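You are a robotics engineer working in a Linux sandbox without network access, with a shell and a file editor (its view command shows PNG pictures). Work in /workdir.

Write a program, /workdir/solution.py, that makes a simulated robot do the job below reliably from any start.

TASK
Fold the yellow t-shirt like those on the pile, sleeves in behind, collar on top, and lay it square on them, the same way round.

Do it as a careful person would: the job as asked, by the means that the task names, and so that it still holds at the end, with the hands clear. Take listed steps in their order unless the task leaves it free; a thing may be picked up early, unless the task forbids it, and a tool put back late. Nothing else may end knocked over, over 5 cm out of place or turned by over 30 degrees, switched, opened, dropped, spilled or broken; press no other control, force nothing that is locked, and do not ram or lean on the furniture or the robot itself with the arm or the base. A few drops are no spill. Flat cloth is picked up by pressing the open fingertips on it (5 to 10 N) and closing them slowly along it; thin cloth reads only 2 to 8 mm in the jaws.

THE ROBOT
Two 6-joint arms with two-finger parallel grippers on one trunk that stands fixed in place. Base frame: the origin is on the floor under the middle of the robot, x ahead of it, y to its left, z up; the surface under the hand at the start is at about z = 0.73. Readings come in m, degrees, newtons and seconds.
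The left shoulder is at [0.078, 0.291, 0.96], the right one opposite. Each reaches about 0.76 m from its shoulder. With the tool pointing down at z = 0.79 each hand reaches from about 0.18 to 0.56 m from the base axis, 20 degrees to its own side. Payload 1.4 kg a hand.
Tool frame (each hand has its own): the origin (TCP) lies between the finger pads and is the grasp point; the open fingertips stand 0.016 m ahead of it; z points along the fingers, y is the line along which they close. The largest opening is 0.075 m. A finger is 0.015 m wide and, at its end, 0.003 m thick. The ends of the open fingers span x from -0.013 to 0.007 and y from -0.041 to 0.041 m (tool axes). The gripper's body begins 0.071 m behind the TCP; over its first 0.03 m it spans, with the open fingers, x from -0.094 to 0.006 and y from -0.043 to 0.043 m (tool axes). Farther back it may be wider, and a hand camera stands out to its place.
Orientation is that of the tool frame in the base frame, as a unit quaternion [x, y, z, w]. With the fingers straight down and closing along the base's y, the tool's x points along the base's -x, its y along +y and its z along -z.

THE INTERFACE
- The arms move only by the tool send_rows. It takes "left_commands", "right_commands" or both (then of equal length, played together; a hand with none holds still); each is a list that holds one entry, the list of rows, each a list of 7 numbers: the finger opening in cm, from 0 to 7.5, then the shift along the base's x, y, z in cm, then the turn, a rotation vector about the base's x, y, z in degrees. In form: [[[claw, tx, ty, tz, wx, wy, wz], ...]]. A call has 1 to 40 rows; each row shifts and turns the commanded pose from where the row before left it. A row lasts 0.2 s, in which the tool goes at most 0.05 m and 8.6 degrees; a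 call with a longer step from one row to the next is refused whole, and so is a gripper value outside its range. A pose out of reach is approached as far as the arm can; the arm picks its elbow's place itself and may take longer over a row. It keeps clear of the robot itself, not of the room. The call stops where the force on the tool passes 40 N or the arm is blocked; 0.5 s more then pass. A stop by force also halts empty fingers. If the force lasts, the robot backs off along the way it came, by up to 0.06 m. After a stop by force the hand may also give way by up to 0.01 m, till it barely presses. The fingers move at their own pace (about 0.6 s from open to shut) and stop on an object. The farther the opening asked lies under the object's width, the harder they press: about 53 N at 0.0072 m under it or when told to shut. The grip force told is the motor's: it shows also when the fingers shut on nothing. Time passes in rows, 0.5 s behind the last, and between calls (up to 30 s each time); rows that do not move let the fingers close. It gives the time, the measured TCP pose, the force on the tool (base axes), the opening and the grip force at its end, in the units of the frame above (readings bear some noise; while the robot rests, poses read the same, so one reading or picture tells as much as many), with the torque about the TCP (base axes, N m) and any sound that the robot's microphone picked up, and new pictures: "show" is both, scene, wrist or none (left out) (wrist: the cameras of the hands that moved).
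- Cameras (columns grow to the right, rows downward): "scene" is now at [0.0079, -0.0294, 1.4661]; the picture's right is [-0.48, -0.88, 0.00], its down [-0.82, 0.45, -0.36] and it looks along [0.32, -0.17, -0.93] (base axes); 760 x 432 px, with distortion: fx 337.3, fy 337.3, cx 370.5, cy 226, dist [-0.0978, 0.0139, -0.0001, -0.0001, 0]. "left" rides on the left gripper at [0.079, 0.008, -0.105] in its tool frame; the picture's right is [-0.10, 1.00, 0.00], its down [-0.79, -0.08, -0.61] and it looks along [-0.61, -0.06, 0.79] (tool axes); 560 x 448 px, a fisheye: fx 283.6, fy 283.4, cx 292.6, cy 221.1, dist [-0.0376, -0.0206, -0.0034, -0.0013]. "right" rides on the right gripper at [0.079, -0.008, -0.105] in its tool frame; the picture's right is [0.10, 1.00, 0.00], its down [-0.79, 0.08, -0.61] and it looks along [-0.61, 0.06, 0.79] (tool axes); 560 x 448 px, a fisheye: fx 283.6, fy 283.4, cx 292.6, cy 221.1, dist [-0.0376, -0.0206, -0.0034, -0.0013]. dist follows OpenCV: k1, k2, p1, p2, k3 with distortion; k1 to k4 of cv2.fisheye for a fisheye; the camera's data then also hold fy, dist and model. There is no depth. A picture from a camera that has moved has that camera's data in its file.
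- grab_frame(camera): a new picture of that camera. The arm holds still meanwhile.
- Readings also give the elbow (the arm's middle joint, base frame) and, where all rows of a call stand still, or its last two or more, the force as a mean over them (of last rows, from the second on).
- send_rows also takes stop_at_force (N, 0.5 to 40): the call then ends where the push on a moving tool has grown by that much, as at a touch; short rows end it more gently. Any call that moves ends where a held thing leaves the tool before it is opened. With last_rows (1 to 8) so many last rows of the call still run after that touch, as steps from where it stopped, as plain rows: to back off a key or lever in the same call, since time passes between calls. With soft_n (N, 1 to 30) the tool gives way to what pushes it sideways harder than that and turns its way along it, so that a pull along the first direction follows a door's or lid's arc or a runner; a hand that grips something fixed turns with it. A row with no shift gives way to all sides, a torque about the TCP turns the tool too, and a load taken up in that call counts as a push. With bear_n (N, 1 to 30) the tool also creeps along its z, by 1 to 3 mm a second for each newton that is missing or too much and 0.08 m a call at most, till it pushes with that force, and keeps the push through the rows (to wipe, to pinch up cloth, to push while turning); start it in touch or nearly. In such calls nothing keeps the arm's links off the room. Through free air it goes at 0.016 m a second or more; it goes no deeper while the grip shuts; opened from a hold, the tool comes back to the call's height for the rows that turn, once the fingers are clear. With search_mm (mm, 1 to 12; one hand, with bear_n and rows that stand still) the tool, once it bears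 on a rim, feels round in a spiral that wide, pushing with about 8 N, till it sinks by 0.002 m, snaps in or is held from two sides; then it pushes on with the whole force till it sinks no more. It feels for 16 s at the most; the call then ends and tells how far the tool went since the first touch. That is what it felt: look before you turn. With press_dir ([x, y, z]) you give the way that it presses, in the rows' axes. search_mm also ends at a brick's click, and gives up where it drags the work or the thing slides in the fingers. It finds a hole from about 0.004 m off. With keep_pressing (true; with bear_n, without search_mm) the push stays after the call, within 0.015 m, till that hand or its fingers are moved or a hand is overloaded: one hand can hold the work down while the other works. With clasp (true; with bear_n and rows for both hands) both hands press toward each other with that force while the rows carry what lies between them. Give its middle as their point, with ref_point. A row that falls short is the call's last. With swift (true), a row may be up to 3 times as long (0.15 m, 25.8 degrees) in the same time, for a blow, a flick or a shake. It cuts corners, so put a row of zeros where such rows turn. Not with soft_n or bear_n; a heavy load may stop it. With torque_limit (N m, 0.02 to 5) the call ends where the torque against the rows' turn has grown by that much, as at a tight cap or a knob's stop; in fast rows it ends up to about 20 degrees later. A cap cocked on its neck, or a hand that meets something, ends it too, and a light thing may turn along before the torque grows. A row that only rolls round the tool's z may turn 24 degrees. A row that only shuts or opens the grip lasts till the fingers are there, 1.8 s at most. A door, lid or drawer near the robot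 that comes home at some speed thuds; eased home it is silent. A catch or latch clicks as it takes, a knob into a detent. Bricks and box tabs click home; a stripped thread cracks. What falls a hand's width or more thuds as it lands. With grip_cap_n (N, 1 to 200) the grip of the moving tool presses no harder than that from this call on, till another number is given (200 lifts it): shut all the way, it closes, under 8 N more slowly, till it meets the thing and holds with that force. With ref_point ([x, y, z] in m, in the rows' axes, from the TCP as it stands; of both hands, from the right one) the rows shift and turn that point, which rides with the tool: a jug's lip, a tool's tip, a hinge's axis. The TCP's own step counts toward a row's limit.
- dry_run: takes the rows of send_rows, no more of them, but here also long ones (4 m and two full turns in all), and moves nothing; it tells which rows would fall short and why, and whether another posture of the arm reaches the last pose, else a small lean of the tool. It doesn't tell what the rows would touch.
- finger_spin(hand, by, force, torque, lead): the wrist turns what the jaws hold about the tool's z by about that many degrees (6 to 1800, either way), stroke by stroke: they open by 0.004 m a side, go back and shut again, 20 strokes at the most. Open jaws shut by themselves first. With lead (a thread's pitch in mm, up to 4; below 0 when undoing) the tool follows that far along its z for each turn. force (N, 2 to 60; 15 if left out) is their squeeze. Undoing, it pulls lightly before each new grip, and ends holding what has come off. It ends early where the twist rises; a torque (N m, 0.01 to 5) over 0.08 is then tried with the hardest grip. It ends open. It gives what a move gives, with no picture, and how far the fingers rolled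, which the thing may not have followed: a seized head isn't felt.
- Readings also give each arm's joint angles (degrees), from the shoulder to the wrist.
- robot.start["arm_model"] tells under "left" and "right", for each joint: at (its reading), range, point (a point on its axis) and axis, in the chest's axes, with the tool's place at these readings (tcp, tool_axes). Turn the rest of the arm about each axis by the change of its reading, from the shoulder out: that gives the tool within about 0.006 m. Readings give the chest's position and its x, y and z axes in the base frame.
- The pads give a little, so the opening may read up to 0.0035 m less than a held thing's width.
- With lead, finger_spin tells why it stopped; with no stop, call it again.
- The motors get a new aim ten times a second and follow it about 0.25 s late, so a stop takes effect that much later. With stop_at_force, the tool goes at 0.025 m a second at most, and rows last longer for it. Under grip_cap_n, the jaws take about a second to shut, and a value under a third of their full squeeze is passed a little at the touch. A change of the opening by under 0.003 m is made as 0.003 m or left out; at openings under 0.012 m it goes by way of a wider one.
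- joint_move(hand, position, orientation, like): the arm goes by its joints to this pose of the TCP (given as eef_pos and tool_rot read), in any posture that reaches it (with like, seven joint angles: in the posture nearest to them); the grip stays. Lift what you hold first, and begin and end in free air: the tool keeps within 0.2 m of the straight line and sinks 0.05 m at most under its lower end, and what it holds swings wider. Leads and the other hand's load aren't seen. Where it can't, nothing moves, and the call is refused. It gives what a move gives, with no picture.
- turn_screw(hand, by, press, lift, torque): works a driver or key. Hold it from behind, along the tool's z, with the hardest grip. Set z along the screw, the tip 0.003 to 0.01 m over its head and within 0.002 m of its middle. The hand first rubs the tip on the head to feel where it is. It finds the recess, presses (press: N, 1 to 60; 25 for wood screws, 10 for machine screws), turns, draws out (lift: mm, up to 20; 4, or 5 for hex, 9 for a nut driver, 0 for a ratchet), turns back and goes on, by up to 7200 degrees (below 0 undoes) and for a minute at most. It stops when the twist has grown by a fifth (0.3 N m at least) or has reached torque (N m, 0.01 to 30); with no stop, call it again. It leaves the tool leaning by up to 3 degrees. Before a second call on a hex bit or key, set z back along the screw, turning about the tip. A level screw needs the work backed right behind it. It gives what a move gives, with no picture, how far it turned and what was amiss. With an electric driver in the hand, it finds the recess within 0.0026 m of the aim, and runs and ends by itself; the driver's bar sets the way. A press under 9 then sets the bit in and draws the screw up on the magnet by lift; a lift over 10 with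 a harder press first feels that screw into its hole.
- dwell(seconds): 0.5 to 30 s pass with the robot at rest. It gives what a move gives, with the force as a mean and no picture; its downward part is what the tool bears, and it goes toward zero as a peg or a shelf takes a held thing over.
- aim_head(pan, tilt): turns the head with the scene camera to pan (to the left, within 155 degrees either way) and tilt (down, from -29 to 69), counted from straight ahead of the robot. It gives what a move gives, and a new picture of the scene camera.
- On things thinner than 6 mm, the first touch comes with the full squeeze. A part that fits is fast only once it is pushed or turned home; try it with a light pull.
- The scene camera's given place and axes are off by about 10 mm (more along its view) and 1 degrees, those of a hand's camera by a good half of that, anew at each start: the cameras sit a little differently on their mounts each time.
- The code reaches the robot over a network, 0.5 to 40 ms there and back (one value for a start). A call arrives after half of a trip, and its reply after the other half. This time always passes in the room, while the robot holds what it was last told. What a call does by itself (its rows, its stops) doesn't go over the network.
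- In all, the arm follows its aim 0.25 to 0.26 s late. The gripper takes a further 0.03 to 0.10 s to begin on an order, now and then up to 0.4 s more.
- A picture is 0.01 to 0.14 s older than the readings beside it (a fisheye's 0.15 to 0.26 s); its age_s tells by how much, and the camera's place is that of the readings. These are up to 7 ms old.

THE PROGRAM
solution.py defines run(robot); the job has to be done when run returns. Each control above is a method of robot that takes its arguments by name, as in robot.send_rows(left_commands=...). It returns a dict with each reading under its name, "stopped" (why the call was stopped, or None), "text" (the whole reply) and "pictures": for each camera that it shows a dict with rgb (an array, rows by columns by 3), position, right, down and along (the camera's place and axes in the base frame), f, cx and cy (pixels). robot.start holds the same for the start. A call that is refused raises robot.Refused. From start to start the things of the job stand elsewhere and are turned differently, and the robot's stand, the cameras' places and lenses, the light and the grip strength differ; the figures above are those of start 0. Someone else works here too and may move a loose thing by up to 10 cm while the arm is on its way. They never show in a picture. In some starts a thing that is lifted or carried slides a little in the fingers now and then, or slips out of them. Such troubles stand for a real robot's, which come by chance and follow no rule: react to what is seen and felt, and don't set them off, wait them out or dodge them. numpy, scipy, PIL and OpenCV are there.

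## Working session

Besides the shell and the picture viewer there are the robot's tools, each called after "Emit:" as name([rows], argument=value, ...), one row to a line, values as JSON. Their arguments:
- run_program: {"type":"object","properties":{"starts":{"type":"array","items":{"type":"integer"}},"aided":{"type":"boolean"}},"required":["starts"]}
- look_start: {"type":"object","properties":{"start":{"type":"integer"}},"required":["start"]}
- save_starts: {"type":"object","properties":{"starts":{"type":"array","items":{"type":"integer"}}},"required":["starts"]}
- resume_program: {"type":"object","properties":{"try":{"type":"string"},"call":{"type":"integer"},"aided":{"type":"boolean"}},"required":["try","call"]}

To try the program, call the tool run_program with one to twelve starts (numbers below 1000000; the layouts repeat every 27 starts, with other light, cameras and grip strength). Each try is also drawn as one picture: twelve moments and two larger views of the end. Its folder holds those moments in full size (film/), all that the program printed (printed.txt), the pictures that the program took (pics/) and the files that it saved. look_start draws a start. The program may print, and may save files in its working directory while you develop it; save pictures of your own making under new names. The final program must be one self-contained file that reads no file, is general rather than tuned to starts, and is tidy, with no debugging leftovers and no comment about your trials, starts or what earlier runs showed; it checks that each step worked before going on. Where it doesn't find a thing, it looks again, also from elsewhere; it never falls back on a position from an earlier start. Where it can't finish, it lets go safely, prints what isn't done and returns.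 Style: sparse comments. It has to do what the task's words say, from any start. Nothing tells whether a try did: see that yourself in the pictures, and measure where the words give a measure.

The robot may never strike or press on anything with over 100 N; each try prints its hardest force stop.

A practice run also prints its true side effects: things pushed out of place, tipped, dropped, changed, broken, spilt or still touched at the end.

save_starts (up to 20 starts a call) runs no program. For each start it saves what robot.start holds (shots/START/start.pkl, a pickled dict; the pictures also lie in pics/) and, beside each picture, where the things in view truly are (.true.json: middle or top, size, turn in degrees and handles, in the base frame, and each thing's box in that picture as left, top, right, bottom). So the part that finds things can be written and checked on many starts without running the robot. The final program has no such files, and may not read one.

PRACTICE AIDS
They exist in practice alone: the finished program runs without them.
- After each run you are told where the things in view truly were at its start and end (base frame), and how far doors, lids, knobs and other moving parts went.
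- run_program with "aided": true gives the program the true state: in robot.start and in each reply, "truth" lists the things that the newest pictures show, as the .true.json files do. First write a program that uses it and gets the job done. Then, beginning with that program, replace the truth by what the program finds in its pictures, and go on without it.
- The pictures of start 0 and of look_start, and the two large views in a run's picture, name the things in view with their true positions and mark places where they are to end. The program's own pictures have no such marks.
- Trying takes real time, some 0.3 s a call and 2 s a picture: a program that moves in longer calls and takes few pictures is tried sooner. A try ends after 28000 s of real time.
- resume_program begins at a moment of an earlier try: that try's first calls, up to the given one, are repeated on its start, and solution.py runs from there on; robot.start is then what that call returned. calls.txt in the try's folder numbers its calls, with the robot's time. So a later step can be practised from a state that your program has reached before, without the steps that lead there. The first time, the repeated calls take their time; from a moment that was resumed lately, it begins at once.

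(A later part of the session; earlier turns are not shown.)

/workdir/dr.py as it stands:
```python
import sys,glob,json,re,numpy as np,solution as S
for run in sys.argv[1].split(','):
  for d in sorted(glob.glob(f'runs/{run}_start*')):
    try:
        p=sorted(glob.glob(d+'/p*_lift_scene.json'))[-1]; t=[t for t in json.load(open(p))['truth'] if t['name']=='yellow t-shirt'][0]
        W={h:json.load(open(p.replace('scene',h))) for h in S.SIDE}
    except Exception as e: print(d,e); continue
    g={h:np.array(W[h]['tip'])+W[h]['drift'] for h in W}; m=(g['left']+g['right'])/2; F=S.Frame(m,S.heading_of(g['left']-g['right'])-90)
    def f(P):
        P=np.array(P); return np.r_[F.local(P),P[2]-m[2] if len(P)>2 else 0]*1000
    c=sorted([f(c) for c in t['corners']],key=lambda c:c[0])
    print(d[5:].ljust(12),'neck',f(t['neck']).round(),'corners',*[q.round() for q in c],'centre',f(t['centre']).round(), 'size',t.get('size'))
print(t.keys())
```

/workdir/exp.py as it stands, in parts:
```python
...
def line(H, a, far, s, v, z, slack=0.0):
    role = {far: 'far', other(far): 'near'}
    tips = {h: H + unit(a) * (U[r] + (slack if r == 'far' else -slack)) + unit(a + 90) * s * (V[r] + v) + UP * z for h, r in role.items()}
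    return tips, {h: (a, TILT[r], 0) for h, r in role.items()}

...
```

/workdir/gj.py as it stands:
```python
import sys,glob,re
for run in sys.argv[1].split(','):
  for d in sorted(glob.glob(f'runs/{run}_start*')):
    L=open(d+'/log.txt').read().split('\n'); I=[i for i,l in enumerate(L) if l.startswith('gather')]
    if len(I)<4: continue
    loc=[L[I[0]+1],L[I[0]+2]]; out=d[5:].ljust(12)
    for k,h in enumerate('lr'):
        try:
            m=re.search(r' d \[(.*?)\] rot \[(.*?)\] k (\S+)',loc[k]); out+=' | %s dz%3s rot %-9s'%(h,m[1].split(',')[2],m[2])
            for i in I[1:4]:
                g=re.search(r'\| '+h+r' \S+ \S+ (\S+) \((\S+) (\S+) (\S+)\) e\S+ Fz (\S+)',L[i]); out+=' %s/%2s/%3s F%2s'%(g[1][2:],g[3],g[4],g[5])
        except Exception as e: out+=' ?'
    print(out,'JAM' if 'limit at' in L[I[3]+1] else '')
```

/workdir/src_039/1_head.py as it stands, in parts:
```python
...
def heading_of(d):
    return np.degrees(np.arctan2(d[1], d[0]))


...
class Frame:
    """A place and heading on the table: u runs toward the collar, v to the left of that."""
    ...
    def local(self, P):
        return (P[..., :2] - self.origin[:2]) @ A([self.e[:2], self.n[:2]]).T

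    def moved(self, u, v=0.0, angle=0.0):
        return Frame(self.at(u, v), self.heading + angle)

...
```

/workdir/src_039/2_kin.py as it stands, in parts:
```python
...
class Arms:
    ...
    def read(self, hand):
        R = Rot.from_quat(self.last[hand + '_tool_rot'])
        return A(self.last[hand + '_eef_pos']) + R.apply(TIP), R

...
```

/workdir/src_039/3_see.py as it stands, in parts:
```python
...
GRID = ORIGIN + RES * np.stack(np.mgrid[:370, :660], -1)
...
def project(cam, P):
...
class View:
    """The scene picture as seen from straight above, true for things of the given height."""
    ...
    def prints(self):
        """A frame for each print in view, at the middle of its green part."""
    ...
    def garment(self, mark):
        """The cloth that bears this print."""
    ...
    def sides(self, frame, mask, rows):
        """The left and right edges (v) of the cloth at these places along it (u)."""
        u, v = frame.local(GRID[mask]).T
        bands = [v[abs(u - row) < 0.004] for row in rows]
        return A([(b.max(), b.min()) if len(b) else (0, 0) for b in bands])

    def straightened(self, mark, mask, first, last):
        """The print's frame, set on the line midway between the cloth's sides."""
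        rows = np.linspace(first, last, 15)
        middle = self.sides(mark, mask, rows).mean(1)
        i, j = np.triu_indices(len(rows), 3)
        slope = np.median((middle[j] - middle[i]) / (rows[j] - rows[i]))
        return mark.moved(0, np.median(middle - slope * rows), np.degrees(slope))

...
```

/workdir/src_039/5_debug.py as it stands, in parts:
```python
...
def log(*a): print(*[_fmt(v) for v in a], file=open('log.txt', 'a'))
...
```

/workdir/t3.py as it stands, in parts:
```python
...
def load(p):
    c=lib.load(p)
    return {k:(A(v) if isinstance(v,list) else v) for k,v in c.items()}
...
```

```bash
cd /workdir && sed -n '/look_fold_half/,$p' runs/042_start125/log.txt | cut -c1-260; echo; sed -n '/look_stack/,$p' runs/042_start132/log.txt | cut -c1-260;  grep -A3 -B3 stretch runs/042_start110/log.txt | cut -c1-260
```

```text
look_fold_half   r910 t91.8 | l 0.336 0.319 1.074 (0 49 -2) e[1,-2,-6] Fz -3 g 30.4/0 | r 0.344 -0.306 1.086 (1 49 0) e[1,3,-2] Fz -2 g 30.0/0
  #truth corners [[0.473,-0.095],[0.48,0.106],[0.288,0.09],[0.296,-0.073]] own [[0.432,0.065],[0.441,0.003],[0.431,0.022],[0.449,-0.01]] neck [0.492,0.005] top 0.768 pile [([0.493, 0.47], -10.0), ([0.486, 0.476], -13.0)]
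  #length 0.216
  #effort (np.float64(234179.22348538294), 0, 0)
  #effort (np.float64(735.8073226879012), np.float64(0.12), np.float64(5.0))
  #pile [0.514,0.462,0.73] -12.317 -0.120 -5.000
push_pile        r938 t103.5 | l 0.517 0.582 0.801 (78 7 -13) e[1,2,11] Fz 2 g 49.6/0
   locate l change [-10,-11] d [15,-2,1] rot [-2,0,-2] k 0.97 n 112
push_pile        r947 t108.1 | l 0.502 0.442 0.734 (72 -9 0) e[8,14,3] Fz 1 g 75.0/0
push_pile        r950 t109.9 | l 0.506 0.470 0.865 (72 0 -4) e[0,-1,-14] Fz -0 g 75.0/0
look_push_pile   r954 t112.6 | l 0.348 0.336 1.083 (0 50 0) e[3,4,4] Fz 3 g 75.0/0 | r 0.344 -0.309 1.088 (0 50 0) e[1,1,0] Fz -0 g 30.0/0
  #truth corners [[0.473,-0.095],[0.48,0.106],[0.288,0.09],[0.296,-0.073]] own [[0.432,0.065],[0.441,0.003],[0.431,0.022],[0.449,-0.01]] neck [0.492,0.005] top 0.768 pile [([0.458, 0.356], -20.0), ([0.449, 0.36], -23.0)]
  #effort (np.float64(-137.3489847125693), 0, 0)
  #effort (np.float64(-137.3489847125693), 0, 0)
  #pile [0.478,0.347,0.73] -22.084 0 0
stack            r962 t117.8 | l 0.480 0.402 0.833 (-19 13 -28) e[-1,5,3] Fz -1 g 15.2/0 | r 0.439 0.318 0.843 (-20 14 54) e[-4,-1,4] Fz -0 g 15.0/0
   locate l change [9,2] d [24,1,1] rot [-3,-2,-1] k 0.89 n 224
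   locate r change [-13,-21] d [4,-41,-6] rot [-10,2,2] k 0.92 n 162
stack            r964 t119.8 | l 0.454 0.419 0.917 (-20 15 -16) e[3,-1,-4] Fz 1 g 15.2/0 | r 0.430 0.332 0.931 (-19 14 54) e[5,-2,4] Fz 1 g 15.0/0
    ! right hand out of reach, approached as far as the arm can: row 3 (row 3: the arm is stretched; short by 0.018 m and 1.0 degrees)
  #packet [0.417,0.013,0.73] -4.048 [[0.089,-0.093],[0.097,-0.095],[0.101,-0.095],[0.091,-0.099],[0.098,-0.101]] 0.217
gather           r973 t123.3 | l 0.410 0.107 0.795 (-3 14 -12) e[1,2,10] Fz 1 g 71.0/0 | r 0.394 -0.055 0.779 (-4 13 10) e[0,-3,-15] Fz 2 g 70.6/0
   locate l change [-2,6] d [13,5,1] rot [-1,-2,0] k 0.97 n 236
   locate r change [-1,2] d [16,-18,-1] rot [-4,2,0] k 1.00 n 252
gather           r1005 t125.6 | l 0.405 0.092 0.742 (-3 12 -10) e[-4,4,3] Fz 1 g 71.0/0 | r 0.400 -0.043 0.743 (-4 14 13) e[4,0,2] Fz 15 g 70.4/0
gather           r1028 t126.6 | l 0.401 0.095 0.737 (-3 11 -10) e[-8,7,-5] Fz 2 g 71.0/0 | r 0.400 -0.043 0.743 (-4 14 13) e[3,0,0] Fz 15 g 70.4/0
gather           r1153 t130.3 | l 0.403 0.056 0.736 (-3 12 -18) e[-4,1,4] Fz 6 g 8.6/26 | r 0.411 -0.001 0.745 (-3 15 24) e[12,9,8] Fz 11 g 7.6/19
lift             r1253 t132.7 | l 0.374 0.065 0.890 (-3 12 -32) e[-4,6,-7] Fz -1 g 8.4/24 | r 0.365 -0.015 0.873 (-4 13 35) e[-4,-5,-29] Fz -2 g 7.2/17
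  #truth corners [[0.467,-0.039],[0.448,0.098],[0.279,0.101],[0.284,-0.049]] own [[0.405,0.061],[0.406,0.009],[0.402,0.029],[0.414,-0.003]] neck [0.457,0.013] top 0.917 pile [([0.458, 0.356], -20.0), ([0.449, 0.36], -23.0)]
  #pile print 0.000 -0.053
stack            r1482 t139.7 | l 0.479 0.399 0.802 (-19 12 -31) e[-2,6,10] Fz 1 g 8.4/24 | r 0.460 0.348 0.812 (-19 15 69) e[-4,13,14] Fz 6 g 7.0/16
stack            r1546 t142.5 | l 0.501 0.448 0.918 (-15 26 -23) e[-1,-1,-4] Fz 1 g 29.6/0 | r 0.439 0.279 0.902 (-22 12 64) e[-4,0,-38] Fz -2 g 30.0/0
look_peek        r1571 t146.1 | l 0.337 0.330 1.085 (0 50 0) e[1,4,5] Fz 1 g 29.6/0 | r 0.357 -0.290 1.072 (-1 50 -1) e[-1,-1,-14] Fz 0 g 30.0/0
  #truth corners [[0.113,-0.029],[0.077,0.115],[-0.108,0.097],[-0.077,-0.061]] own [[0.043,0.081],[0.051,0.026],[0.043,0.044],[0.061,0.009]] neck [0.102,0.022] top 0.804 pile [([0.459, 0.346], -22.0), ([0.45, 0.351], -24.0)]
smooth           r1659 t155.7 | l 0.503 0.443 0.895 (-19 15 -10) e[-4,2,-5] Fz -1 g 0.0/39 | r 0.461 0.308 0.890 (-21 13 64) e[0,3,-17] Fz 0 g 0.0/39
look_stack       r1664 t159.4 | l 0.337 0.330 1.086 (0 50 0) e[0,3,7] Fz 1 g 0.0/39 | r 0.361 -0.289 1.068 (-1 50 -1) e[3,-1,-18] Fz 0 g 0.0/40
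  #truth corners [[0.095,-0.047],[0.085,0.115],[-0.113,0.098],[-0.075,-0.058]] own [[0.042,0.09],[0.053,0.042],[0.044,0.059],[0.064,0.025]] neck [0.106,0.04] top 0.802 pile [([0.46, 0.349], -22.0), ([0.452, 0.353], -24.0)]
  #top [-0.004,0.03] 9.872
look_retreat     r1668 t160.6 | l 0.337 0.329 1.086 (0 50 0) e[0,3,7] Fz 2 g 0.0/40 | r 0.361 -0.289 1.068 (-2 50 -1) e[3,-1,-18] Fz 1 g 0.0/39
  #truth corners [[0.095,-0.047],[0.085,0.115],[-0.113,0.098],[-0.075,-0.058]] own [[0.042,0.09],[0.053,0.042],[0.044,0.059],[0.064,0.025]] neck [0.106,0.04] top 0.802 pile [([0.46, 0.349], -22.0), ([0.452, 0.353], -24.0)]
push_pile        r1675 t165.4 | l 0.407 0.219 0.796 (-111 -11 1) e[2,-3,7] Fz 2 g 75.0/0
push_pile        r1739 t169.5 | l 0.468 0.367 0.737 (-102 -11 0) e[-3,-2,5] Fz 1 g 75.0/0
push_pile        r1758 t171.3 | l 0.461 0.326 0.873 (-102 -11 0) e[0,0,-6] Fz -1 g 75.0/0
look_push_pile   r1764 t174.8 | l 0.333 0.328 1.085 (0 49 0) e[-3,2,6] Fz 3 g 75.0/0 | r 0.361 -0.290 1.067 (-2 49 -1) e[3,-2,-18] Fz 1 g 0.0/39
  #truth corners [[0.085,-0.055],[0.091,0.117],[-0.111,0.114],[-0.082,-0.046]] own [[0.043,0.097],[0.054,0.048],[0.044,0.066],[0.064,0.031]] neck [0.106,0.045] top 0.800 pile [([0.498, 0.445], -13.0), ([0.49, 0.448], -14.0)]
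  #returned [-0.001,-0.011] -7.653
inspect          r1769 t177.2 | l 0.463 0.453 0.953 (-20 0 11) e[-6,-1,4] Fz -2 g 75.0/0
look_inspect     r1774 t179.3 | l 0.337 0.331 1.081 (0 49 0) e[0,5,1] Fz 3 g 75.0/0 | r 0.361 -0.290 1.067 (-2 49 -1) e[3,-2,-18] Fz 0 g 0.0/39
  #truth corners [[0.085,-0.055],[0.091,0.117],[-0.111,0.114],[-0.082,-0.046]] own [[0.043,0.097],[0.054,0.048],[0.044,0.066],[0.064,0.031]] neck [0.106,0.045] top 0.800 pile [([0.498, 0.445], -13.0), ([0.49, 0.448], -14.0)]

look_stack       r1573 t172.9 | l 0.372 0.341 1.081 (0 50 0) e[2,1,2] Fz 2 g 0.0/38 | r 0.383 -0.296 1.085 (0 50 0) e[3,1,2] Fz 1 g 0.0/41
  #truth corners [[0.081,-0.096],[0.089,0.085],[-0.089,0.077],[-0.093,-0.08]] own [[0.066,0.032],[0.058,-0.033],[0.039,0.022],[0.039,-0.011]] neck [0.101,-0.002] top 0.808 pile [([0.544, 0.294], -8.0), ([0.538, 0.297], -10.0)]
  #top [-0.007,-0.0] -4.243
push_pile        r1581 t177.6 | l 0.525 0.158 0.795 (-98 -11 3) e[-1,-3,5] Fz 0 g 74.8/0
push_pile        r1585 t179.3 | l 0.529 0.174 0.737 (-98 -11 4) e[-29,-199,3] Fz 1 g 74.8/0
    ! stopped in row 6 (left hand): the force on the tool passed its limit at 40 N (the readings are from after the stop); the commanded pose is now the measured one
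push_pile        r1620 t182.5 | l 0.560 0.331 0.887 (-87 -8 7) e[-1,3,8] Fz -1 g 74.8/0
look_push_pile   r1624 t185.6 | l 0.373 0.339 1.081 (0 49 0) e[3,-1,1] Fz 0 g 74.8/0 | r 0.382 -0.297 1.085 (0 50 0) e[3,0,2] Fz -0 g 0.0/41
  #truth corners [[-0.095,-0.075],[0.084,-0.091],[0.089,0.09],[-0.089,0.083]] own [[0.067,0.035],[0.059,-0.03],[0.04,0.026],[0.039,-0.007]] neck [0.104,0.003] top 0.807 pile [([0.556, 0.425], 5.0), ([0.55, 0.422], 0.0)]
  #returned [0.006,-0.038] 5.134
push_pile        r1627 t189.6 | l 0.570 0.299 0.783 (-84 -5 21) e[-3,2,-7] Fz -1 g 34.8/0
push_pile        r1683 t192.2 | l 0.575 0.369 0.748 (-79 -6 29) e[2,-6,2] Fz 0 g 34.8/0
push_pile        r1689 t194.0 | l 0.584 0.334 0.883 (-77 -7 13) e[1,2,3] Fz -1 g 47.9/0
look_push_pile   r1696 t196.9 | l 0.373 0.340 1.082 (0 50 0) e[3,1,2] Fz 0 g 47.9/0 | r 0.382 -0.297 1.085 (0 50 0) e[2,0,2] Fz -1 g 0.0/41
  #truth corners [[-0.095,-0.073],[0.084,-0.09],[0.089,0.09],[-0.089,0.084]] own [[0.067,0.036],[0.059,-0.029],[0.041,0.027],[0.04,-0.006]] neck [0.104,0.004] top 0.808 pile [([0.556, 0.458], 9.0), ([0.55, 0.457], 4.0)]
  #returned [0.007,-0.004] 8.650
inspect          r1703 t199.3 | l 0.541 0.455 0.952 (-4 17 16) e[2,-1,2] Fz -3 g 74.7/0
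look_inspect     r1708 t201.6 | l 0.369 0.344 1.080 (0 49 0) e[-1,5,1] Fz 2 g 74.7/0 | r 0.382 -0.297 1.085 (0 50 0) e[2,0,2] Fz 0 g 0.0/41
  #truth corners [[-0.095,-0.073],[0.084,-0.09],[0.089,0.09],[-0.089,0.084]] own [[0.067,0.036],[0.059,-0.029],[0.041,0.027],[0.04,-0.006]] neck [0.104,0.004] top 0.808 pile [([0.556, 0.458], 9.0), ([0.55, 0.457], 4.0)]
   locate l change [0,-1] d [17,-13,0] rot [-1,0,2] k 0.94 n 248
   locate r change [-9,-20] d [15,-36,-4] rot [-7,1,0] k 0.97 n 186
stack            r1058 t116.0 | l 0.327 0.470 0.916 (-1 11 -30) e[1,-5,-5] Fz -2 g 14.7/0 | r 0.327 0.362 0.923 (0 17 50) e[1,1,-2] Fz 0 g 15.0/0
    ! right hand out of reach, approached as far as the arm can: row 3 (row 3: the arm is stretched; short by 0.009 m and 0.0 degrees)
  #packet [0.358,-0.004,0.73] 8.634 [[0.086,-0.09],[0.089,-0.091],[0.095,-0.094],[0.093,-0.096],[0.1,-0.099]] 0.225
gather           r1065 t119.8 | l 0.328 0.100 0.794 (8 12 -11) e[0,6,10] Fz 2 g 66.8/0 | r 0.347 -0.075 0.793 (8 17 11) e[1,-2,3] Fz 1 g 66.8/0
   locate l change [3,12] d [20,0,1] rot [1,-1,3] k 1.00 n 226
```

```bash
cd /workdir && python3 dr.py 042 | cut -c1-150; grep -n "top = \|top =\|, top" src_035/4_job.py | head; grep -H "^variant" runs/039_start*/log.txt | cut -c6-; python3 gj.py 042; for d in runs/0{35,39,42}_start*; do echo -n "$d "; grep -A2 -m1 "^stack" $d/log.txt | tail -1 | cut -c10-60 | tr '\n' ' '; grep "^stack" $d/log.txt | sed -n 3p | sed 's/.*| l/l/; s/g [^|]*//g' | cut -c1-130; done
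```

```text
042_start108 neck [ 85.   6. -53.] corners [-82.  99. -29.] [-41. -66. -35.] [ 61. 102. -12.] [ 77. -86. -28.] centre [-10.  16. -37.] size None
042_start109 neck [ 86. -11. -30.] corners [-83. -91. -46.] [-62.  73. -48.] [ 76.  74. -12.] [ 79. -92.  -6.] centre [-10. -12. -22.] size None
042_start110 neck [ 71.  10. -34.] corners [-106.   77.  -33.] [-98. -72. -64.] [ 52. 102.  10.] [ 54. -83. -23.] centre [-30.   7. -22.] size None
042_start115 neck [ 82.  -8. -29.] corners [-86. -73. -36.] [-83.  71. -43.] [ 61.  91. -11.] [ 70. -88.  -5.] centre [-15.  -0. -17.] size None
042_start120 neck [ 79.  11. -27.] corners [-114.   74.  -36.] [-86. -82. -35.] [ 49.  90. -10.] [ 73. -72.  -7.] centre [-28.   4. -23.] size None
042_start121 neck [ 75.   1. -53.] corners [-79. -88. -55.] [-75.  63. -55.] [70. 80.  0.] [ 80. -83. -49.] centre [-13.  -8. -26.] size None
042_start122 neck [ 88.  -5. -28.] corners [-83. -80. -48.] [-70.  81. -47.] [ 69. -96.  -1.] [ 71.  79. -11.] centre [-12.  -6. -20.] size None
042_start125 neck [ 73.  -1. -33.] corners [-110.   76.  -23.] [-95. -73. -62.] [59. 83. 23.] [ 87. -52. -37.] centre [-29.   2. -24.] size None
042_start127 neck [ 75.  30. -58.] corners [-93. 109. -19.] [-84. -58. -46.] [ 54. 127. -26.] [ 80. -53. -36.] centre [-19.  28. -21.] size None
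042_start132 neck [ 96.   8. -27.] corners [-75.  86. -33.] [-73. -71. -45.] [ 79. -76. -19.] [ 80.  93. -15.] centre [ -2.   8. -23.] size None
042_start133 neck [ 84.  14. -37.] corners [-115.   41.  -43.] [-59. -92. -36.] [52. 98. -5.] [ 82. -91. -23.] centre [-14.  -2. -19.] size None
042_start134 neck [ 75.  13. -37.] corners [-98.  94. -29.] [-96. -49. -63.] [ 67.  96. -12.] [ 69. -70. -17.] centre [-25.  15. -21.] size None
dict_keys(['name', 'centre', 'corners', 'top_z', 'own_corners', 'lies_open', 'neck'])
214:        stop = crease(shirt, taut=0)
236:        start, peak = crease(shirt.moved(-back)), crease(goal, -top - drag, top)
239:        arc = ((0.012 - top, top - 0.004), (0.035 - top, top - 0.022), (-0.075, 0.085), (-0.035, 0.045), (-0.008, 0.022))
275:        x, top = [p[0] for p in tips.values()], 0.155
279:        rise = [stop(0, 0.03, rows=3), stop(0.3 * ahead, 0.65 * top), stop(0.7 * ahead, 0.93 * top), stop(ahead, top)]
280:        fall = [stop(u, z, step=0.018) for u, z in ((bend, top - 0.003), ((bend - behind) / 2, 0.57 * top), (-behind, 0.02))]
332:        stop = Stop({'left': pile.at(0, side * (PILE_HALF[1] + gap), z)}, {'left': (pile.heading + 90 * side, -12, 0)}, **options)
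506:        top = min(self.view(PILE_HEIGHT + 0.025).prints(), key=pile.distance, default=None)
509:        note('top', pile.local(top.origin), top.heading - pile.heading)  # DEBUG
039_start0/log.txt:variant {'spread': 0.009, 'top': 0.14}
039_start12/log.txt:variant {'inner': 0.042, 'spread': 0.009}
039_start13/log.txt:variant {}
039_start16/log.txt:variant {'top': 0.14}
039_start18/log.txt:variant {'inner': 0.042, 'top': 0.14}
039_start19/log.txt:variant {'spread': 0.009, 'top': 0.14}
039_start2/log.txt:variant {'inner': 0.042}
039_start20/log.txt:variant {'inner': 0.042, 'spread': 0.009, 'top': 0.14}
039_start23/log.txt:variant {}
039_start4/log.txt:variant {'inner': 0.042, 'spread': 0.009}
039_start7/log.txt:variant {'inner': 0.042, 'top': 0.14}
039_start9/log.txt:variant {'spread': 0.009}
042_start108 | l dz  5 rot -4,-4,2   738/16/ -8 F 2 734/15/ -8 F 1 729/16/-15 F 5 | r dz -1 rot -4,-2,-1  746/28/ 15 F10 747/28/ 15 F 3 742/28/ 21 F 6 
042_start109 | l dz  2 rot 1,0,2     740/15/-13 F 0 739/15/-13 F 4 740/16/-21 F 5 | r dz  1 rot -3,-1,1   741/14/ 14 F 3 741/14/ 14 F 3 741/13/ 22 F 7 
042_start110 | l dz  1 rot 1,-1,3    745/12/-11 F 1 744/11/-10 F 0 738/11/-17 F 8 | r dz  1 rot -3,0,-2   743/17/ 13 F10 743/17/ 13 F 7 742/18/ 21 F 8 
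042_start115 | l dz  2 rot -1,-2,0   737/16/-11 F-0 734/16/-11 F 4 733/17/-19 F 4 | r dz  1 rot 2,-2,-2   741/17/ 11 F 2 736/16/ 10 F 1 735/17/ 18 F 8 
042_start120 | l dz  0 rot -1,-1,1   739/12/-11 F 1 737/11/-10 F 1 733/12/-18 F 6 | r dz  0 rot 0,0,1     742/10/ 12 F 2 740/10/ 11 F 1 739/10/ 20 F 9 
042_start121 | l dz  2 rot -2,-3,-1  740/12/-11 F 1 736/12/-10 F 2 736/13/-19 F 6 | r dz  0 rot -4,-1,0   742/ 9/ 16 F 3 742/ 9/ 16 F 4 743/ 9/ 24 F 6 
042_start122 | l dz  1 rot 3,0,0     743/12/-15 F 4 743/12/-15 F 3 742/11/-22 F 8 | r dz  0 rot -2,-2,1   741/12/ 13 F 0 739/12/ 13 F 4 739/12/ 21 F 5 
042_start125 | l dz  1 rot -1,-2,0   742/12/-10 F 1 737/11/-10 F 2 736/12/-18 F 6 | r dz -1 rot -4,2,0    743/14/ 13 F15 743/14/ 13 F15 745/15/ 24 F11 
042_start127 | l dz  3 rot -1,-2,-1  739/19/-11 F 1 733/18/-10 F 1 729/19/-18 F 4 | r dz -1 rot -4,-1,0   746/20/ 16 F 8 746/20/ 16 F 3 745/20/ 23 F 8 
042_start132 | l dz  0 rot 1,-1,0    740/27/-13 F 3 740/27/-13 F 6 739/28/-20 F 5 | r dz -1 rot -1,-1,-2  743/23/ 13 F 4 743/23/ 13 F 5 743/23/ 21 F 5 
042_start133 | l dz  2 rot -1,-3,-2  741/11/-11 F 2 737/11/-10 F 2 732/11/-17 F 4 | r dz  1 rot -1,0,-1   743/ 9/ 12 F 2 741/ 9/ 12 F 3 740/10/ 20 F 6 
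042_start134 | l dz  0 rot 3,-2,-3   741/ 4/-14 F 1 739/ 4/-14 F 4 739/ 3/-22 F 7 | r dz  0 rot -2,-1,-4  742/ 8/ 14 F-1 739/ 8/ 14 F 2 739/ 8/ 22 F 6 
runs/035_start0  r change [-5,5] d [-1,-24,-1] rot [-1,1,-2] k 1.00 l 0.495 0.327 0.793 (14 18 -63) e[0,-3,3] Fz 2 | r 0.527 0.252 0.802 (8 42 45) e[0,0,9] Fz 2 
runs/035_start12  r change [-11,-10] d [-6,-30,-3] rot [-4,0,1] k 0. l 0.409 0.447 0.796 (-27 14 -28) e[1,0,2] Fz -0 | r 0.368 0.386 0.803 (-27 12 62) e[1,2,8] Fz 3 
runs/035_start13  r change [-15,-8] d [-14,-31,-3] rot [-4,1,1] k 0. l 0.419 0.460 0.800 (-30 11 -26) e[-5,0,6] Fz 0 | r 0.357 0.381 0.803 (-32 9 60) e[-1,-2,7] Fz 3 
runs/035_start16  r change [-11,-2] d [8,0,0] rot [0,0,0] k 1.00 n 2 l 0.329 0.382 0.796 (6 13 -32) e[5,2,3] Fz 2 | r 0.342 0.271 0.800 (7 12 35) e[-1,2,7] Fz 0 
runs/035_start18  r change [10,6] d [-6,-20,1] rot [1,1,-2] k 1.00 n l 0.343 0.423 0.795 (13 13 -34) e[0,7,3] Fz 0 | r 0.375 0.337 0.802 (14 26 52) e[2,0,9] Fz 1 
runs/035_start19  r change [-13,-3] d [-8,-29,-3] rot [-4,1,0] k 0.9 l 0.476 0.361 0.797 (-2 22 -34) e[0,2,5] Fz 1 | r 0.478 0.287 0.804 (0 22 59) e[-3,1,8] Fz 3 
runs/035_start2  r change [-7,-10] d [3,-16,-4] rot [-5,2,0] k 0.99 l 0.362 0.458 0.798 (-2 12 -34) e[0,7,5] Fz 1 | r 0.364 0.376 0.805 (-1 20 61) e[0,3,9] Fz 2 
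runs/035_start20  r change [-5,-11] d [5,-13,-1] rot [-2,2,-1] k 1.0 l 0.322 0.379 0.797 (9 12 -34) e[2,2,3] Fz 2 | r 0.338 0.309 0.802 (10 13 44) e[-1,3,8] Fz 0 
runs/035_start23  r change [-4,-8] d [7,-27,-2] rot [-2,1,0] k 0.99  l 0.409 0.388 0.799 (-3 13 -33) e[4,2,5] Fz 2 | r 0.408 0.287 0.797 (-2 14 44) e[-2,-1,2] Fz 1 
runs/035_start4  r change [1,5] d [-12,-22,2] rot [2,3,-5] k 1.00 n l 0.356 0.347 0.795 (5 12 -33) e[2,5,2] Fz 1 | r 0.369 0.250 0.802 (6 12 35) e[1,4,10] Fz 1 
runs/035_start7  r change [-6,4] d [-29,4,1] rot [2,0,-2] k 1.00 n  l 0.537 0.350 0.805 (-15 18 -28) e[3,2,11] Fz 1 | r 0.513 0.257 0.802 (-16 17 53) e[0,-1,10] Fz 2 
runs/035_start9  r change [-11,11] d [-9,12,5] rot [5,0,-2] k 0.98  l 0.524 0.304 0.798 (15 12 -34) e[2,2,6] Fz 1 | r 0.557 0.190 0.791 (14 33 56) e[-1,1,3] Fz 2 
runs/039_start0  r change [3,-1] d [-6,-25,-2] rot [-3,1,-1] k 0.99 l 0.490 0.341 0.794 (6 24 -36) e[-2,-1,3] Fz 0 | r 0.515 0.254 0.803 (5 35 48) e[-3,2,8] Fz 2 
runs/039_start12  r change [-4,1] d [-5,-19,0] rot [0,-3,0] k 1.00 n l 0.401 0.450 0.798 (-27 14 -29) e[-1,1,5] Fz 1 | r 0.364 0.369 0.800 (-27 11 55) e[-1,0,8] Fz 1 
runs/039_start13  r change [-14,-4] d [-17,-27,-2] rot [-3,1,0] k 0. l 0.413 0.456 0.796 (-32 12 -28) e[-1,2,3] Fz -0 | r 0.360 0.385 0.802 (-32 9 61) e[0,1,7] Fz 1 
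runs/039_start16  r change [-8,-2] d [7,1,1] rot [2,0,0] k 1.00 n 25 l 0.326 0.379 0.796 (6 12 -33) e[3,5,3] Fz 0 | r 0.339 0.272 0.796 (6 11 34) e[-2,-1,4] Fz -1 
runs/039_start18  r change [-1,4] d [-6,-21,1] rot [1,1,-2] k 1.00 n l 0.338 0.423 0.795 (13 12 -33) e[1,5,2] Fz 1 | r 0.371 0.339 0.797 (14 24 54) e[-2,0,5] Fz 2 
runs/039_start19  r change [-8,-5] d [-8,-31,-4] rot [-6,2,0] k 0.96 l 0.475 0.369 0.798 (-1 22 -33) e[0,3,5] Fz 2 | r 0.480 0.283 0.806 (0 22 57) e[-1,3,10] Fz 1 
runs/039_start2  r change [-11,-13] d [6,-17,-4] rot [-6,2,0] k 0.9 l 0.364 0.456 0.797 (-1 12 -34) e[1,4,4] Fz 1 | r 0.362 0.378 0.810 (0 20 63) e[-1,5,13] Fz 3 
runs/039_start20  r change [1,-8] d [5,-14,-2] rot [-4,1,-2] k 1.00  l 0.320 0.378 0.800 (9 12 -33) e[2,2,6] Fz 2 | r 0.336 0.305 0.804 (9 14 42) e[-2,1,9] Fz 0 
runs/039_start23  r change [-8,-9] d [8,-27,-2] rot [-3,1,0] k 1.00  l 0.408 0.377 0.799 (-3 12 -33) e[1,4,5] Fz 1 | r 0.407 0.294 0.800 (-3 14 45) e[-2,1,5] Fz 1 
runs/039_start4  r change [1,5] d [-12,-23,0] rot [0,3,-5] k 1.00 n l 0.355 0.349 0.798 (5 12 -33) e[2,7,4] Fz 1 | r 0.367 0.247 0.805 (6 12 35) e[2,4,12] Fz 1 
runs/039_start7  r change [-8,4] d [-25,4,1] rot [3,-1,-2] k 1.00 n l 0.536 0.349 0.803 (-15 17 -28) e[2,3,9] Fz 1 | r 0.508 0.261 0.797 (-16 16 52) e[0,1,5] Fz 1 
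runs/039_start9  r change [-9,10] d [-11,11,4] rot [5,0,-2] k 1.00  l 0.541 0.275 0.799 (4 19 -34) e[1,1,7] Fz 0 | r 0.553 0.162 0.800 (6 25 48) e[0,4,10] Fz 2 
runs/042_start108  r change [-10,-6] d [-16,-25,-5] rot [-5,3,-1] k 0 l 0.490 0.365 0.796 (12 17 -43) e[3,3,4] Fz 0 | r 0.519 0.291 0.804 (8 38 70) e[0,3,6] Fz 4 
runs/042_start109  r change [-18,-7] d [-11,-6,-2] rot [-4,0,2] k 1.0 l 0.530 0.400 0.802 (-25 16 -16) e[3,0,10] Fz 2 | r 0.484 0.321 0.806 (-24 15 65) e[-1,2,11] Fz 1 
runs/042_start110  r change [-9,-20] d [15,-36,-4] rot [-7,1,0] k 0.9 l 0.363 0.469 0.803 (-1 12 -32) e[0,9,10] Fz 2 | r 0.363 0.376 0.805 (0 18 63) e[1,1,8] Fz 4 
runs/042_start115  r change [-17,8] d [-10,-8,3] rot [4,0,-2] k 0.98  l 0.534 0.358 0.802 (-14 18 -28) e[1,1,9] Fz 1 | r 0.521 0.262 0.801 (-13 18 57) e[0,3,10] Fz 1 
runs/042_start120  r change [-19,-8] d [3,-22,-2] rot [-3,-1,2] k 0.9 l 0.404 0.452 0.795 (-22 12 -33) e[1,0,2] Fz -1 | r 0.366 0.380 0.802 (-22 10 61) e[-3,0,6] Fz 2 
runs/042_start121  r change [-8,2] d [-2,-1,-2] rot [-3,1,-1] k 0.97  l 0.402 0.434 0.798 (-33 11 -26) e[-5,-1,4] Fz 0 | r 0.351 0.373 0.802 (-34 8 55) e[-1,2,8] Fz 2 
runs/042_start122  r change [-15,-7] d [-8,-11,-2] rot [-2,1,1] k 1.0 l 0.412 0.439 0.797 (-24 12 -26) e[3,3,5] Fz 1 | r 0.374 0.351 0.802 (-24 12 51) e[1,0,7] Fz 3 
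runs/042_start125  r change [-13,-21] d [4,-41,-6] rot [-10,2,2] k 0. l 0.479 0.399 0.802 (-19 12 -31) e[-2,6,10] Fz 1 | r 0.460 0.348 0.812 (-19 15 69) e[-4,13,14] Fz 6 
runs/042_start127  r change [-9,-5] d [-4,-47,-4] rot [-5,2,0] k 0.98 l 0.473 0.360 0.801 (0 21 -33) e[1,2,8] Fz 1 | r 0.481 0.281 0.806 (1 22 58) e[-1,1,10] Fz 0 
runs/042_start132  r change [-3,-13] d [-16,-32,-3] rot [-3,1,0] k 0. l 0.560 0.340 0.792 (-6 33 -31) e[1,0,0] Fz 0 | r 0.549 0.254 0.803 (-7 26 66) e[-4,1,7] Fz 3 
runs/042_start133  r change [6,0] d [1,-20,-1] rot [-2,0,-1] k 1.00 n l 0.336 0.473 0.796 (-14 11 -34) e[-3,1,3] Fz 0 | r 0.313 0.396 0.810 (-13 8 61) e[0,2,16] Fz 2 
runs/042_start134  r change [-5,-3] d [8,-29,-2] rot [-3,2,-2] k 1.00 l 0.281 0.471 0.800 (3 3 -30) e[4,0,6] Fz 2 | r 0.290 0.375 0.801 (4 8 57) e[1,1,6] Fz 1 
```

```bash
cd /workdir && cat > hg.py <<'E'
import sys,glob,json,re,numpy as np,solution as S
def tt(p): return [t for t in json.load(open(p))['truth'] if t['name']=='yellow t-shirt'][0]
def fr(t):
    c=np.array(t['corners']); c=c[np.argsort(c[:,0])]; m=c[:2].mean(0); F=S.Frame(m,S.heading_of(c[2:].mean(0)-m)); q=F.local(c)*1000; a,f=q[:2],q[2:]
    return F,np.r_[a[np.argsort(-a[:,1])],f[np.argsort(-f[:,1])]]
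def errs(l): return [np.array(eval(e)) for e in re.findall(r' e(\[.*?\])',l)]
X=[]
for run in sys.argv[1].split(','):
  for d in sorted(glob.glob(f'runs/{run}_start*')):
    try: a=tt(sorted(glob.glob(d+'/p*look_fold_side_scene.json'))[-1]); b=tt(sorted(glob.glob(d+'/p*look_fold_half_scene.json'))[-1])
    except Exception: continue
    T=open(d+'/log.txt').read(); first=int(re.findall(r'#side (\S+)',T)[0]); L=T[T.index('#strip'):].split('\n')
    i=[k for k,l in enumerate(L) if '#half' in l][0]
    if L[i-1].count('|')<2: continue
    pin,lift,fall=errs(L[i-1]),errs([l for l in L[i:] if l.startswith('lift')][0]),errs([l for l in L[i:] if l.startswith('fold_half')][0])
    g=[float(v) for v in re.findall(r'g ([\d.]+)/',L[i-1])]
    loc=[re.search(r'change (\S+) d (\S+) rot (\S+)',l) for l in L[:i] if 'locate' in l][:2]; ch,dd,rot=[[np.array(eval(m[k])) for m in loc] for k in (1,2,3)]
    m=re.search(r'#strip \[(.*?),(.*?),.*?\] (\S+) (.*)',T); sides=np.array(eval(m[4]))*1000
    F,c=fr(a); G,e=fr(b); o=F.local(np.array(a['own_corners']))*1000; p=G.local(np.array(b['own_corners']))*1000
    X.append([int(run),int(d.split('start')[1]),first,(p[0,1]+p[1,1])/2-(o[0,1]+o[1,1])/2,p[0,1],p[1,1],e[1,0]-e[0,0],G.heading-F.heading,float(m[3])-F.heading,float(m[3]),c[1,0]-c[0,0],o[0,1],o[1,1],o[1,0]-o[0,0],sides[0].mean(),
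       pin[1][0]-pin[0][0],lift[1][0]-lift[0][0],fall[1][0]-fall[0][0],lift[1][2]-lift[0][2],(lift[0][1]+lift[1][1])/2,(fall[0][1]+fall[1][1])/2,g[1]-g[0],ch[1][0]-ch[0][0],dd[1][0]-dd[0][0],dd[1][2]-dd[0][2],rot[0][0],rot[1][0],rot[0][2],rot[1][2],rot[1][1]-rot[0][1],float(m[1])*1000])
X=np.array(X); N='run s first shift pL pR fold turn eh head hemsk oL oR odu m0 pinx liftx fallx liftz lifty fally dg chx ddx ddz rxL rxR rzL rzR dry x'.split()
print(len(X)); 
for t in ('shift','fold','turn'):
    y=X[:,N.index(t)]; print(t,'mean %.1f sd %.1f'%(y.mean(),y.std()),' '.join('%s:%.2f'%(n,np.corrcoef(X[:,i],y)[0,1]) for i,n in enumerate(N) if i>1 and abs(np.corrcoef(X[:,i],y)[0,1])>0.2))
print(' '.join('%s %.1f±%.1f'%(n,X[:,i].mean(),X[:,i].std()) for i,n in enumerate(N) if i>1))
np.save('v/hg.npy',X); open('v/hg.txt','w').write(' '.join(N))
E
python3 hg.py 032,033,034,035,039,042
```

```text
59
shift mean 1.5 sd 16.8 first:-0.30 shift:1.00 pL:0.66 pR:0.71 fold:0.56 eh:0.26 hemsk:-0.36 oR:-0.30 m0:0.39 fallx:-0.21 ddz:-0.20 rzR:0.28
fold mean -0.5 sd 8.8 shift:0.56 pL:0.31 pR:0.51 fold:1.00 turn:-0.49 head:0.20 fallx:-0.46 dg:0.20 chx:-0.22 ddx:-0.32 rzR:0.21
turn mean 1.9 sd 3.5 fold:-0.49 turn:1.00 eh:0.21 head:-0.41 odu:0.30 m0:0.25 liftz:-0.23 chx:-0.44 ddx:-0.24 ddz:-0.38 rxL:-0.33 rxR:-0.22 dry:0.28 x:-0.27
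first 0.3±1.0 shift 1.5±16.8 pL 52.9±20.9 pR -44.8±20.8 fold -0.5±8.8 turn 1.9±3.5 eh -0.5±0.7 head -0.4±3.3 hemsk 3.4±4.6 oL 28.1±12.0 oR -22.9±14.3 odu 7.4±8.7 m0 -0.9±3.2 pinx 1.1±3.1 liftx 0.6±2.9 fallx -0.6±2.0 liftz 0.2±2.6 lifty 0.3±1.2 fally 0.2±1.2 dg -0.3±0.6 chx -7.1±6.4 ddx -4.6±5.8 ddz -0.9±3.4 rxL 0.5±2.2 rxR -2.2±1.6 rzL -0.1±1.8 rzR -1.1±2.1 dry 1.3±2.0 x 397.7±34.8
```

```bash
cd /workdir && cat > pk.py <<'E'
import sys,glob,json,re,numpy as np,solution as S,lib
from PIL import Image,ImageDraw
def cam(p):
    c=lib.load(p[:-5]); c={k:np.array(v) if isinstance(v,list) and k!='truth' else v for k,v in c.items()}; c['position']=c['position']+c['eye']; return c
def outline(d):
    c=cam(sorted(glob.glob(d+'/p*look_fold_half_scene.json'))[-1]); t=[t for t in c['truth'] if t['name']=='yellow t-shirt'][0]
    view,low=S.View(c,0.02),S.View(c,0.012); mark=min(view.prints(),key=S.Frame(t['centre'],0).distance); mask=low.garment(mark)
    P=low.straightened(mark,mask,-0.045,0.06); u,v=P.local(S.GRID[mask]).T; u0=u[abs(v)<0.06].min(); P=P.moved(u0)
    rows=np.arange(0.01,0.215,0.005); return rows,low.sides(P,mask,rows),P,low
if __name__=='__main__':
  X=[]; ims=[]
  for run in sys.argv[1].split(','):
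    for d in sorted(glob.glob(f'runs/{run}_start*')):
        try: rows,E,P,low=outline(d)
        except Exception as e: print(d,e); continue
        first=int(re.findall(r'#side (\S+)',open(d+'/log.txt').read())[0]); E=E*[1000,-1000]
        z=np.where((rows>0.09)&(rows<0.165))[0]; drop=[max(E[i,k]-E[i+1:i+5,k].min() for i in z if rows[i]<0.16) for k in (0,1)]
        X.append([int(run),int(d.split('start')[1]),first,*drop,E[4].sum(),E[20].sum(),E[33].sum()])
  X=np.array(X)
  for f in (-1,1):
    Y=X[X[:,2]==f]; print('first',f,len(Y),'mean',Y[:,3:].mean(0).round(1),'sd',Y[:,3:].std(0).round(1),'>=10:',(Y[:,3:5]>=10).sum(0))
    print('   ',' '.join('%d_%d:%d,%d'%(y[0],y[1],y[3],y[4]) for y in Y if y[3:5].max()>=8))
E
python3 pk.py 032,033,034,035,039,042; cat > sm.py <<'E'
import sys,glob,json,numpy as np,solution as S
for run in sys.argv[1].split(','):
  for d in sorted(glob.glob(f'runs/{run}_start*')):
    try: T=[json.load(open(sorted(glob.glob(d+f'/p*look_{g}_scene.json'))[-1]))['truth'] for g in ('peek','stack')]
    except Exception: continue
    try:
        p=sorted([q for q in T[0] if q['name'].startswith('folded')],key=lambda q:-q['centre'][2]); F=S.Frame(p[0]['centre'],p[0]['yaw']+90)
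        a,b=[[t for t in K if t['name']=='yellow t-shirt'][0] for K in T]
    except Exception: continue
    f=lambda k:((F.local(np.array(b[k]))-F.local(np.array(a[k])))*1000).round().astype(int).tolist()
    if abs(f('neck')[1])>=7: print(d[5:],'neck',f('neck'),'centre',f('centre'),'hem, sleeves',f('own_corners'))
E
python3 sm.py 034,035,039,042
```

```text
first -1 26 mean [  9.3   3.8 164.7 189.5 189.4] sd [10.3  7.2  8.3  8.6 14.9] >=10: [11  3]
    32_15:0,12 32_17:30,1 32_2:24,1 32_24:22,0 33_17:11,2 33_2:18,1 33_24:0,18 33_6:0,8 34_2:0,32 34_25:9,0 35_12:12,1 35_19:30,0 39_2:23,2 42_120:17,1 42_125:11,0 42_133:16,0
first 1 46 mean [  4.2   1.6 163.3 184.1 193.1] sd [ 6.8  4.1  8.4 10.8 12.4] >=10: [7 2]
    32_13:35,0 32_26:14,25 33_0:14,0 33_9:15,0 34_7:8,0 35_23:17,1 39_16:0,11 39_18:9,0 39_23:14,0 39_7:10,1
034_start10 neck [7, -9] centre [-1, -2] hem, sleeves [[1, 2], [-3, -13], [0, -5], [1, -7]]
034_start13 neck [9, -15] centre [2, -3] hem, sleeves [[-2, 1], [0, -1], [3, -3], [0, 0]]
034_start14 neck [5, -12] centre [0, -3] hem, sleeves [[1, -2], [0, -7], [1, -5], [0, -1]]
034_start25 neck [3, -14] centre [0, -2] hem, sleeves [[2, -1], [-3, 0], [0, -1], [0, 0]]
034_start4 neck [3, -24] centre [-3, -8] hem, sleeves [[-4, 2], [-6, -12], [3, 0], [-2, 0]]
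034_start5 neck [3, -7] centre [-1, -1] hem, sleeves [[-1, 1], [-3, -1], [0, 0], [1, 0]]
035_start0 neck [7, -10] centre [1, -2] hem, sleeves [[5, -8], [-2, -6], [5, -8], [0, -6]]
035_start12 neck [2, -8] centre [0, -1] hem, sleeves [[3, 1], [-1, 0], [1, 0], [-3, -3]]
035_start13 neck [3, -7] centre [1, -1] hem, sleeves [[1, 2], [1, -3], [0, 0], [1, -1]]
035_start18 neck [0, -8] centre [-1, -3] hem, sleeves [[2, -4], [1, -4], [2, -5], [-1, -2]]
035_start19 neck [6, -17] centre [-2, -2] hem, sleeves [[1, 2], [-13, -5], [-3, -1], [-1, -1]]
035_start2 neck [1, -9] centre [-1, -2] hem, sleeves [[1, 1], [-4, -7], [-5, -6], [-3, -4]]
035_start20 neck [0, -11] centre [-2, -3] hem, sleeves [[0, 3], [1, -6], [1, -4], [-1, -4]]
035_start23 neck [9, -10] centre [-1, -2] hem, sleeves [[1, 1], [-1, -5], [0, -6], [-1, -2]]
035_start7 neck [2, -7] centre [-1, -1] hem, sleeves [[0, 0], [0, -5], [-2, 1], [-2, -3]]
039_start19 neck [7, -9] centre [-1, -4] hem, sleeves [[-1, -3], [-3, -8], [1, -6], [-3, -9]]
039_start2 neck [2, -7] centre [0, -1] hem, sleeves [[0, 0], [-2, -1], [0, -1], [0, -1]]
039_start20 neck [1, -7] centre [-1, -2] hem, sleeves [[1, 0], [0, -1], [-1, -1], [-1, -2]]
039_start23 neck [5, -10] centre [-2, -3] hem, sleeves [[1, 2], [-5, -10], [1, -8], [0, -1]]
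042_start125 neck [3, 21] centre [0, 12] hem, sleeves [[-1, 13], [2, 19], [1, 18], [3, 19]]
```

```bash
cd /workdir && cat > pv.py <<'E'
import sys,glob,json,numpy as np,solution as S,lib,cv2
from PIL import Image,ImageDraw
from pk import cam
def norm(a):
    a=a.astype(float); return np.clip((a/np.percentile(a,98))**0.9*235,0,255).astype('u1')
K=sys.argv[1].split(','); res=0.0012; w,h=200,385; cols=4
W=Image.new('RGB',(cols*(2*w+10),((len(K)+cols-1)//cols)*h))
for i,k in enumerate(K):
    r,s=k.split('_'); d=f'runs/{int(r):03d}_start{s}'
    a=cam(sorted(glob.glob(d+'/p*look_fold_side_scene.json'))[-1]); b=cam(sorted(glob.glob(d+'/p*look_fold_half_scene.json'))[-1])
    t=[t for t in a['truth'] if t['name']=='yellow t-shirt'][0]; c=np.array(t['corners']); c=c[np.argsort(c[:,0])]; n=c[:2].mean(0); F=S.Frame(n,S.heading_of(c[2:].mean(0)-n))
    U,V=np.meshgrid(0.43-res*np.arange(h),0.12-res*np.arange(w),indexing='ij')
    for j,(q,z) in enumerate(((a,0.008),(b,0.012))):
        P=F.origin+U[...,None]*F.e+V[...,None]*F.n+[0,0,z]; px=S.project(q,P).astype('f4')
        im=Image.fromarray(norm(cv2.remap(q['rgb'],px[...,0],px[...,1],cv2.INTER_CUBIC))); D=ImageDraw.Draw(im)
        t=[t for t in q['truth'] if t['name']=='yellow t-shirt'][0]
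        for m,(u,v) in enumerate(F.local(np.array(t['own_corners']))):
            x,y=(0.12-v)/res,(0.43-u)/res; D.ellipse([x-2,y-2,x+2,y+2],fill=['red','blue','cyan','magenta'][m])
        for v in (-0.09,0,0.09): D.line([(0.12-v)/res,0,(0.12-v)/res,h],fill=(255,255,255))
        D.text((3,3),k,fill='red'); W.paste(im,(i%cols*(2*w+10)+j*w,i//cols*h))
W.save('v/a.png')
E
python3 pv.py 32_17,32_2,32_24,35_19,39_2,33_2,42_120,42_133,32_13,35_23,34_2,39_23
```

```text
(no output)
```

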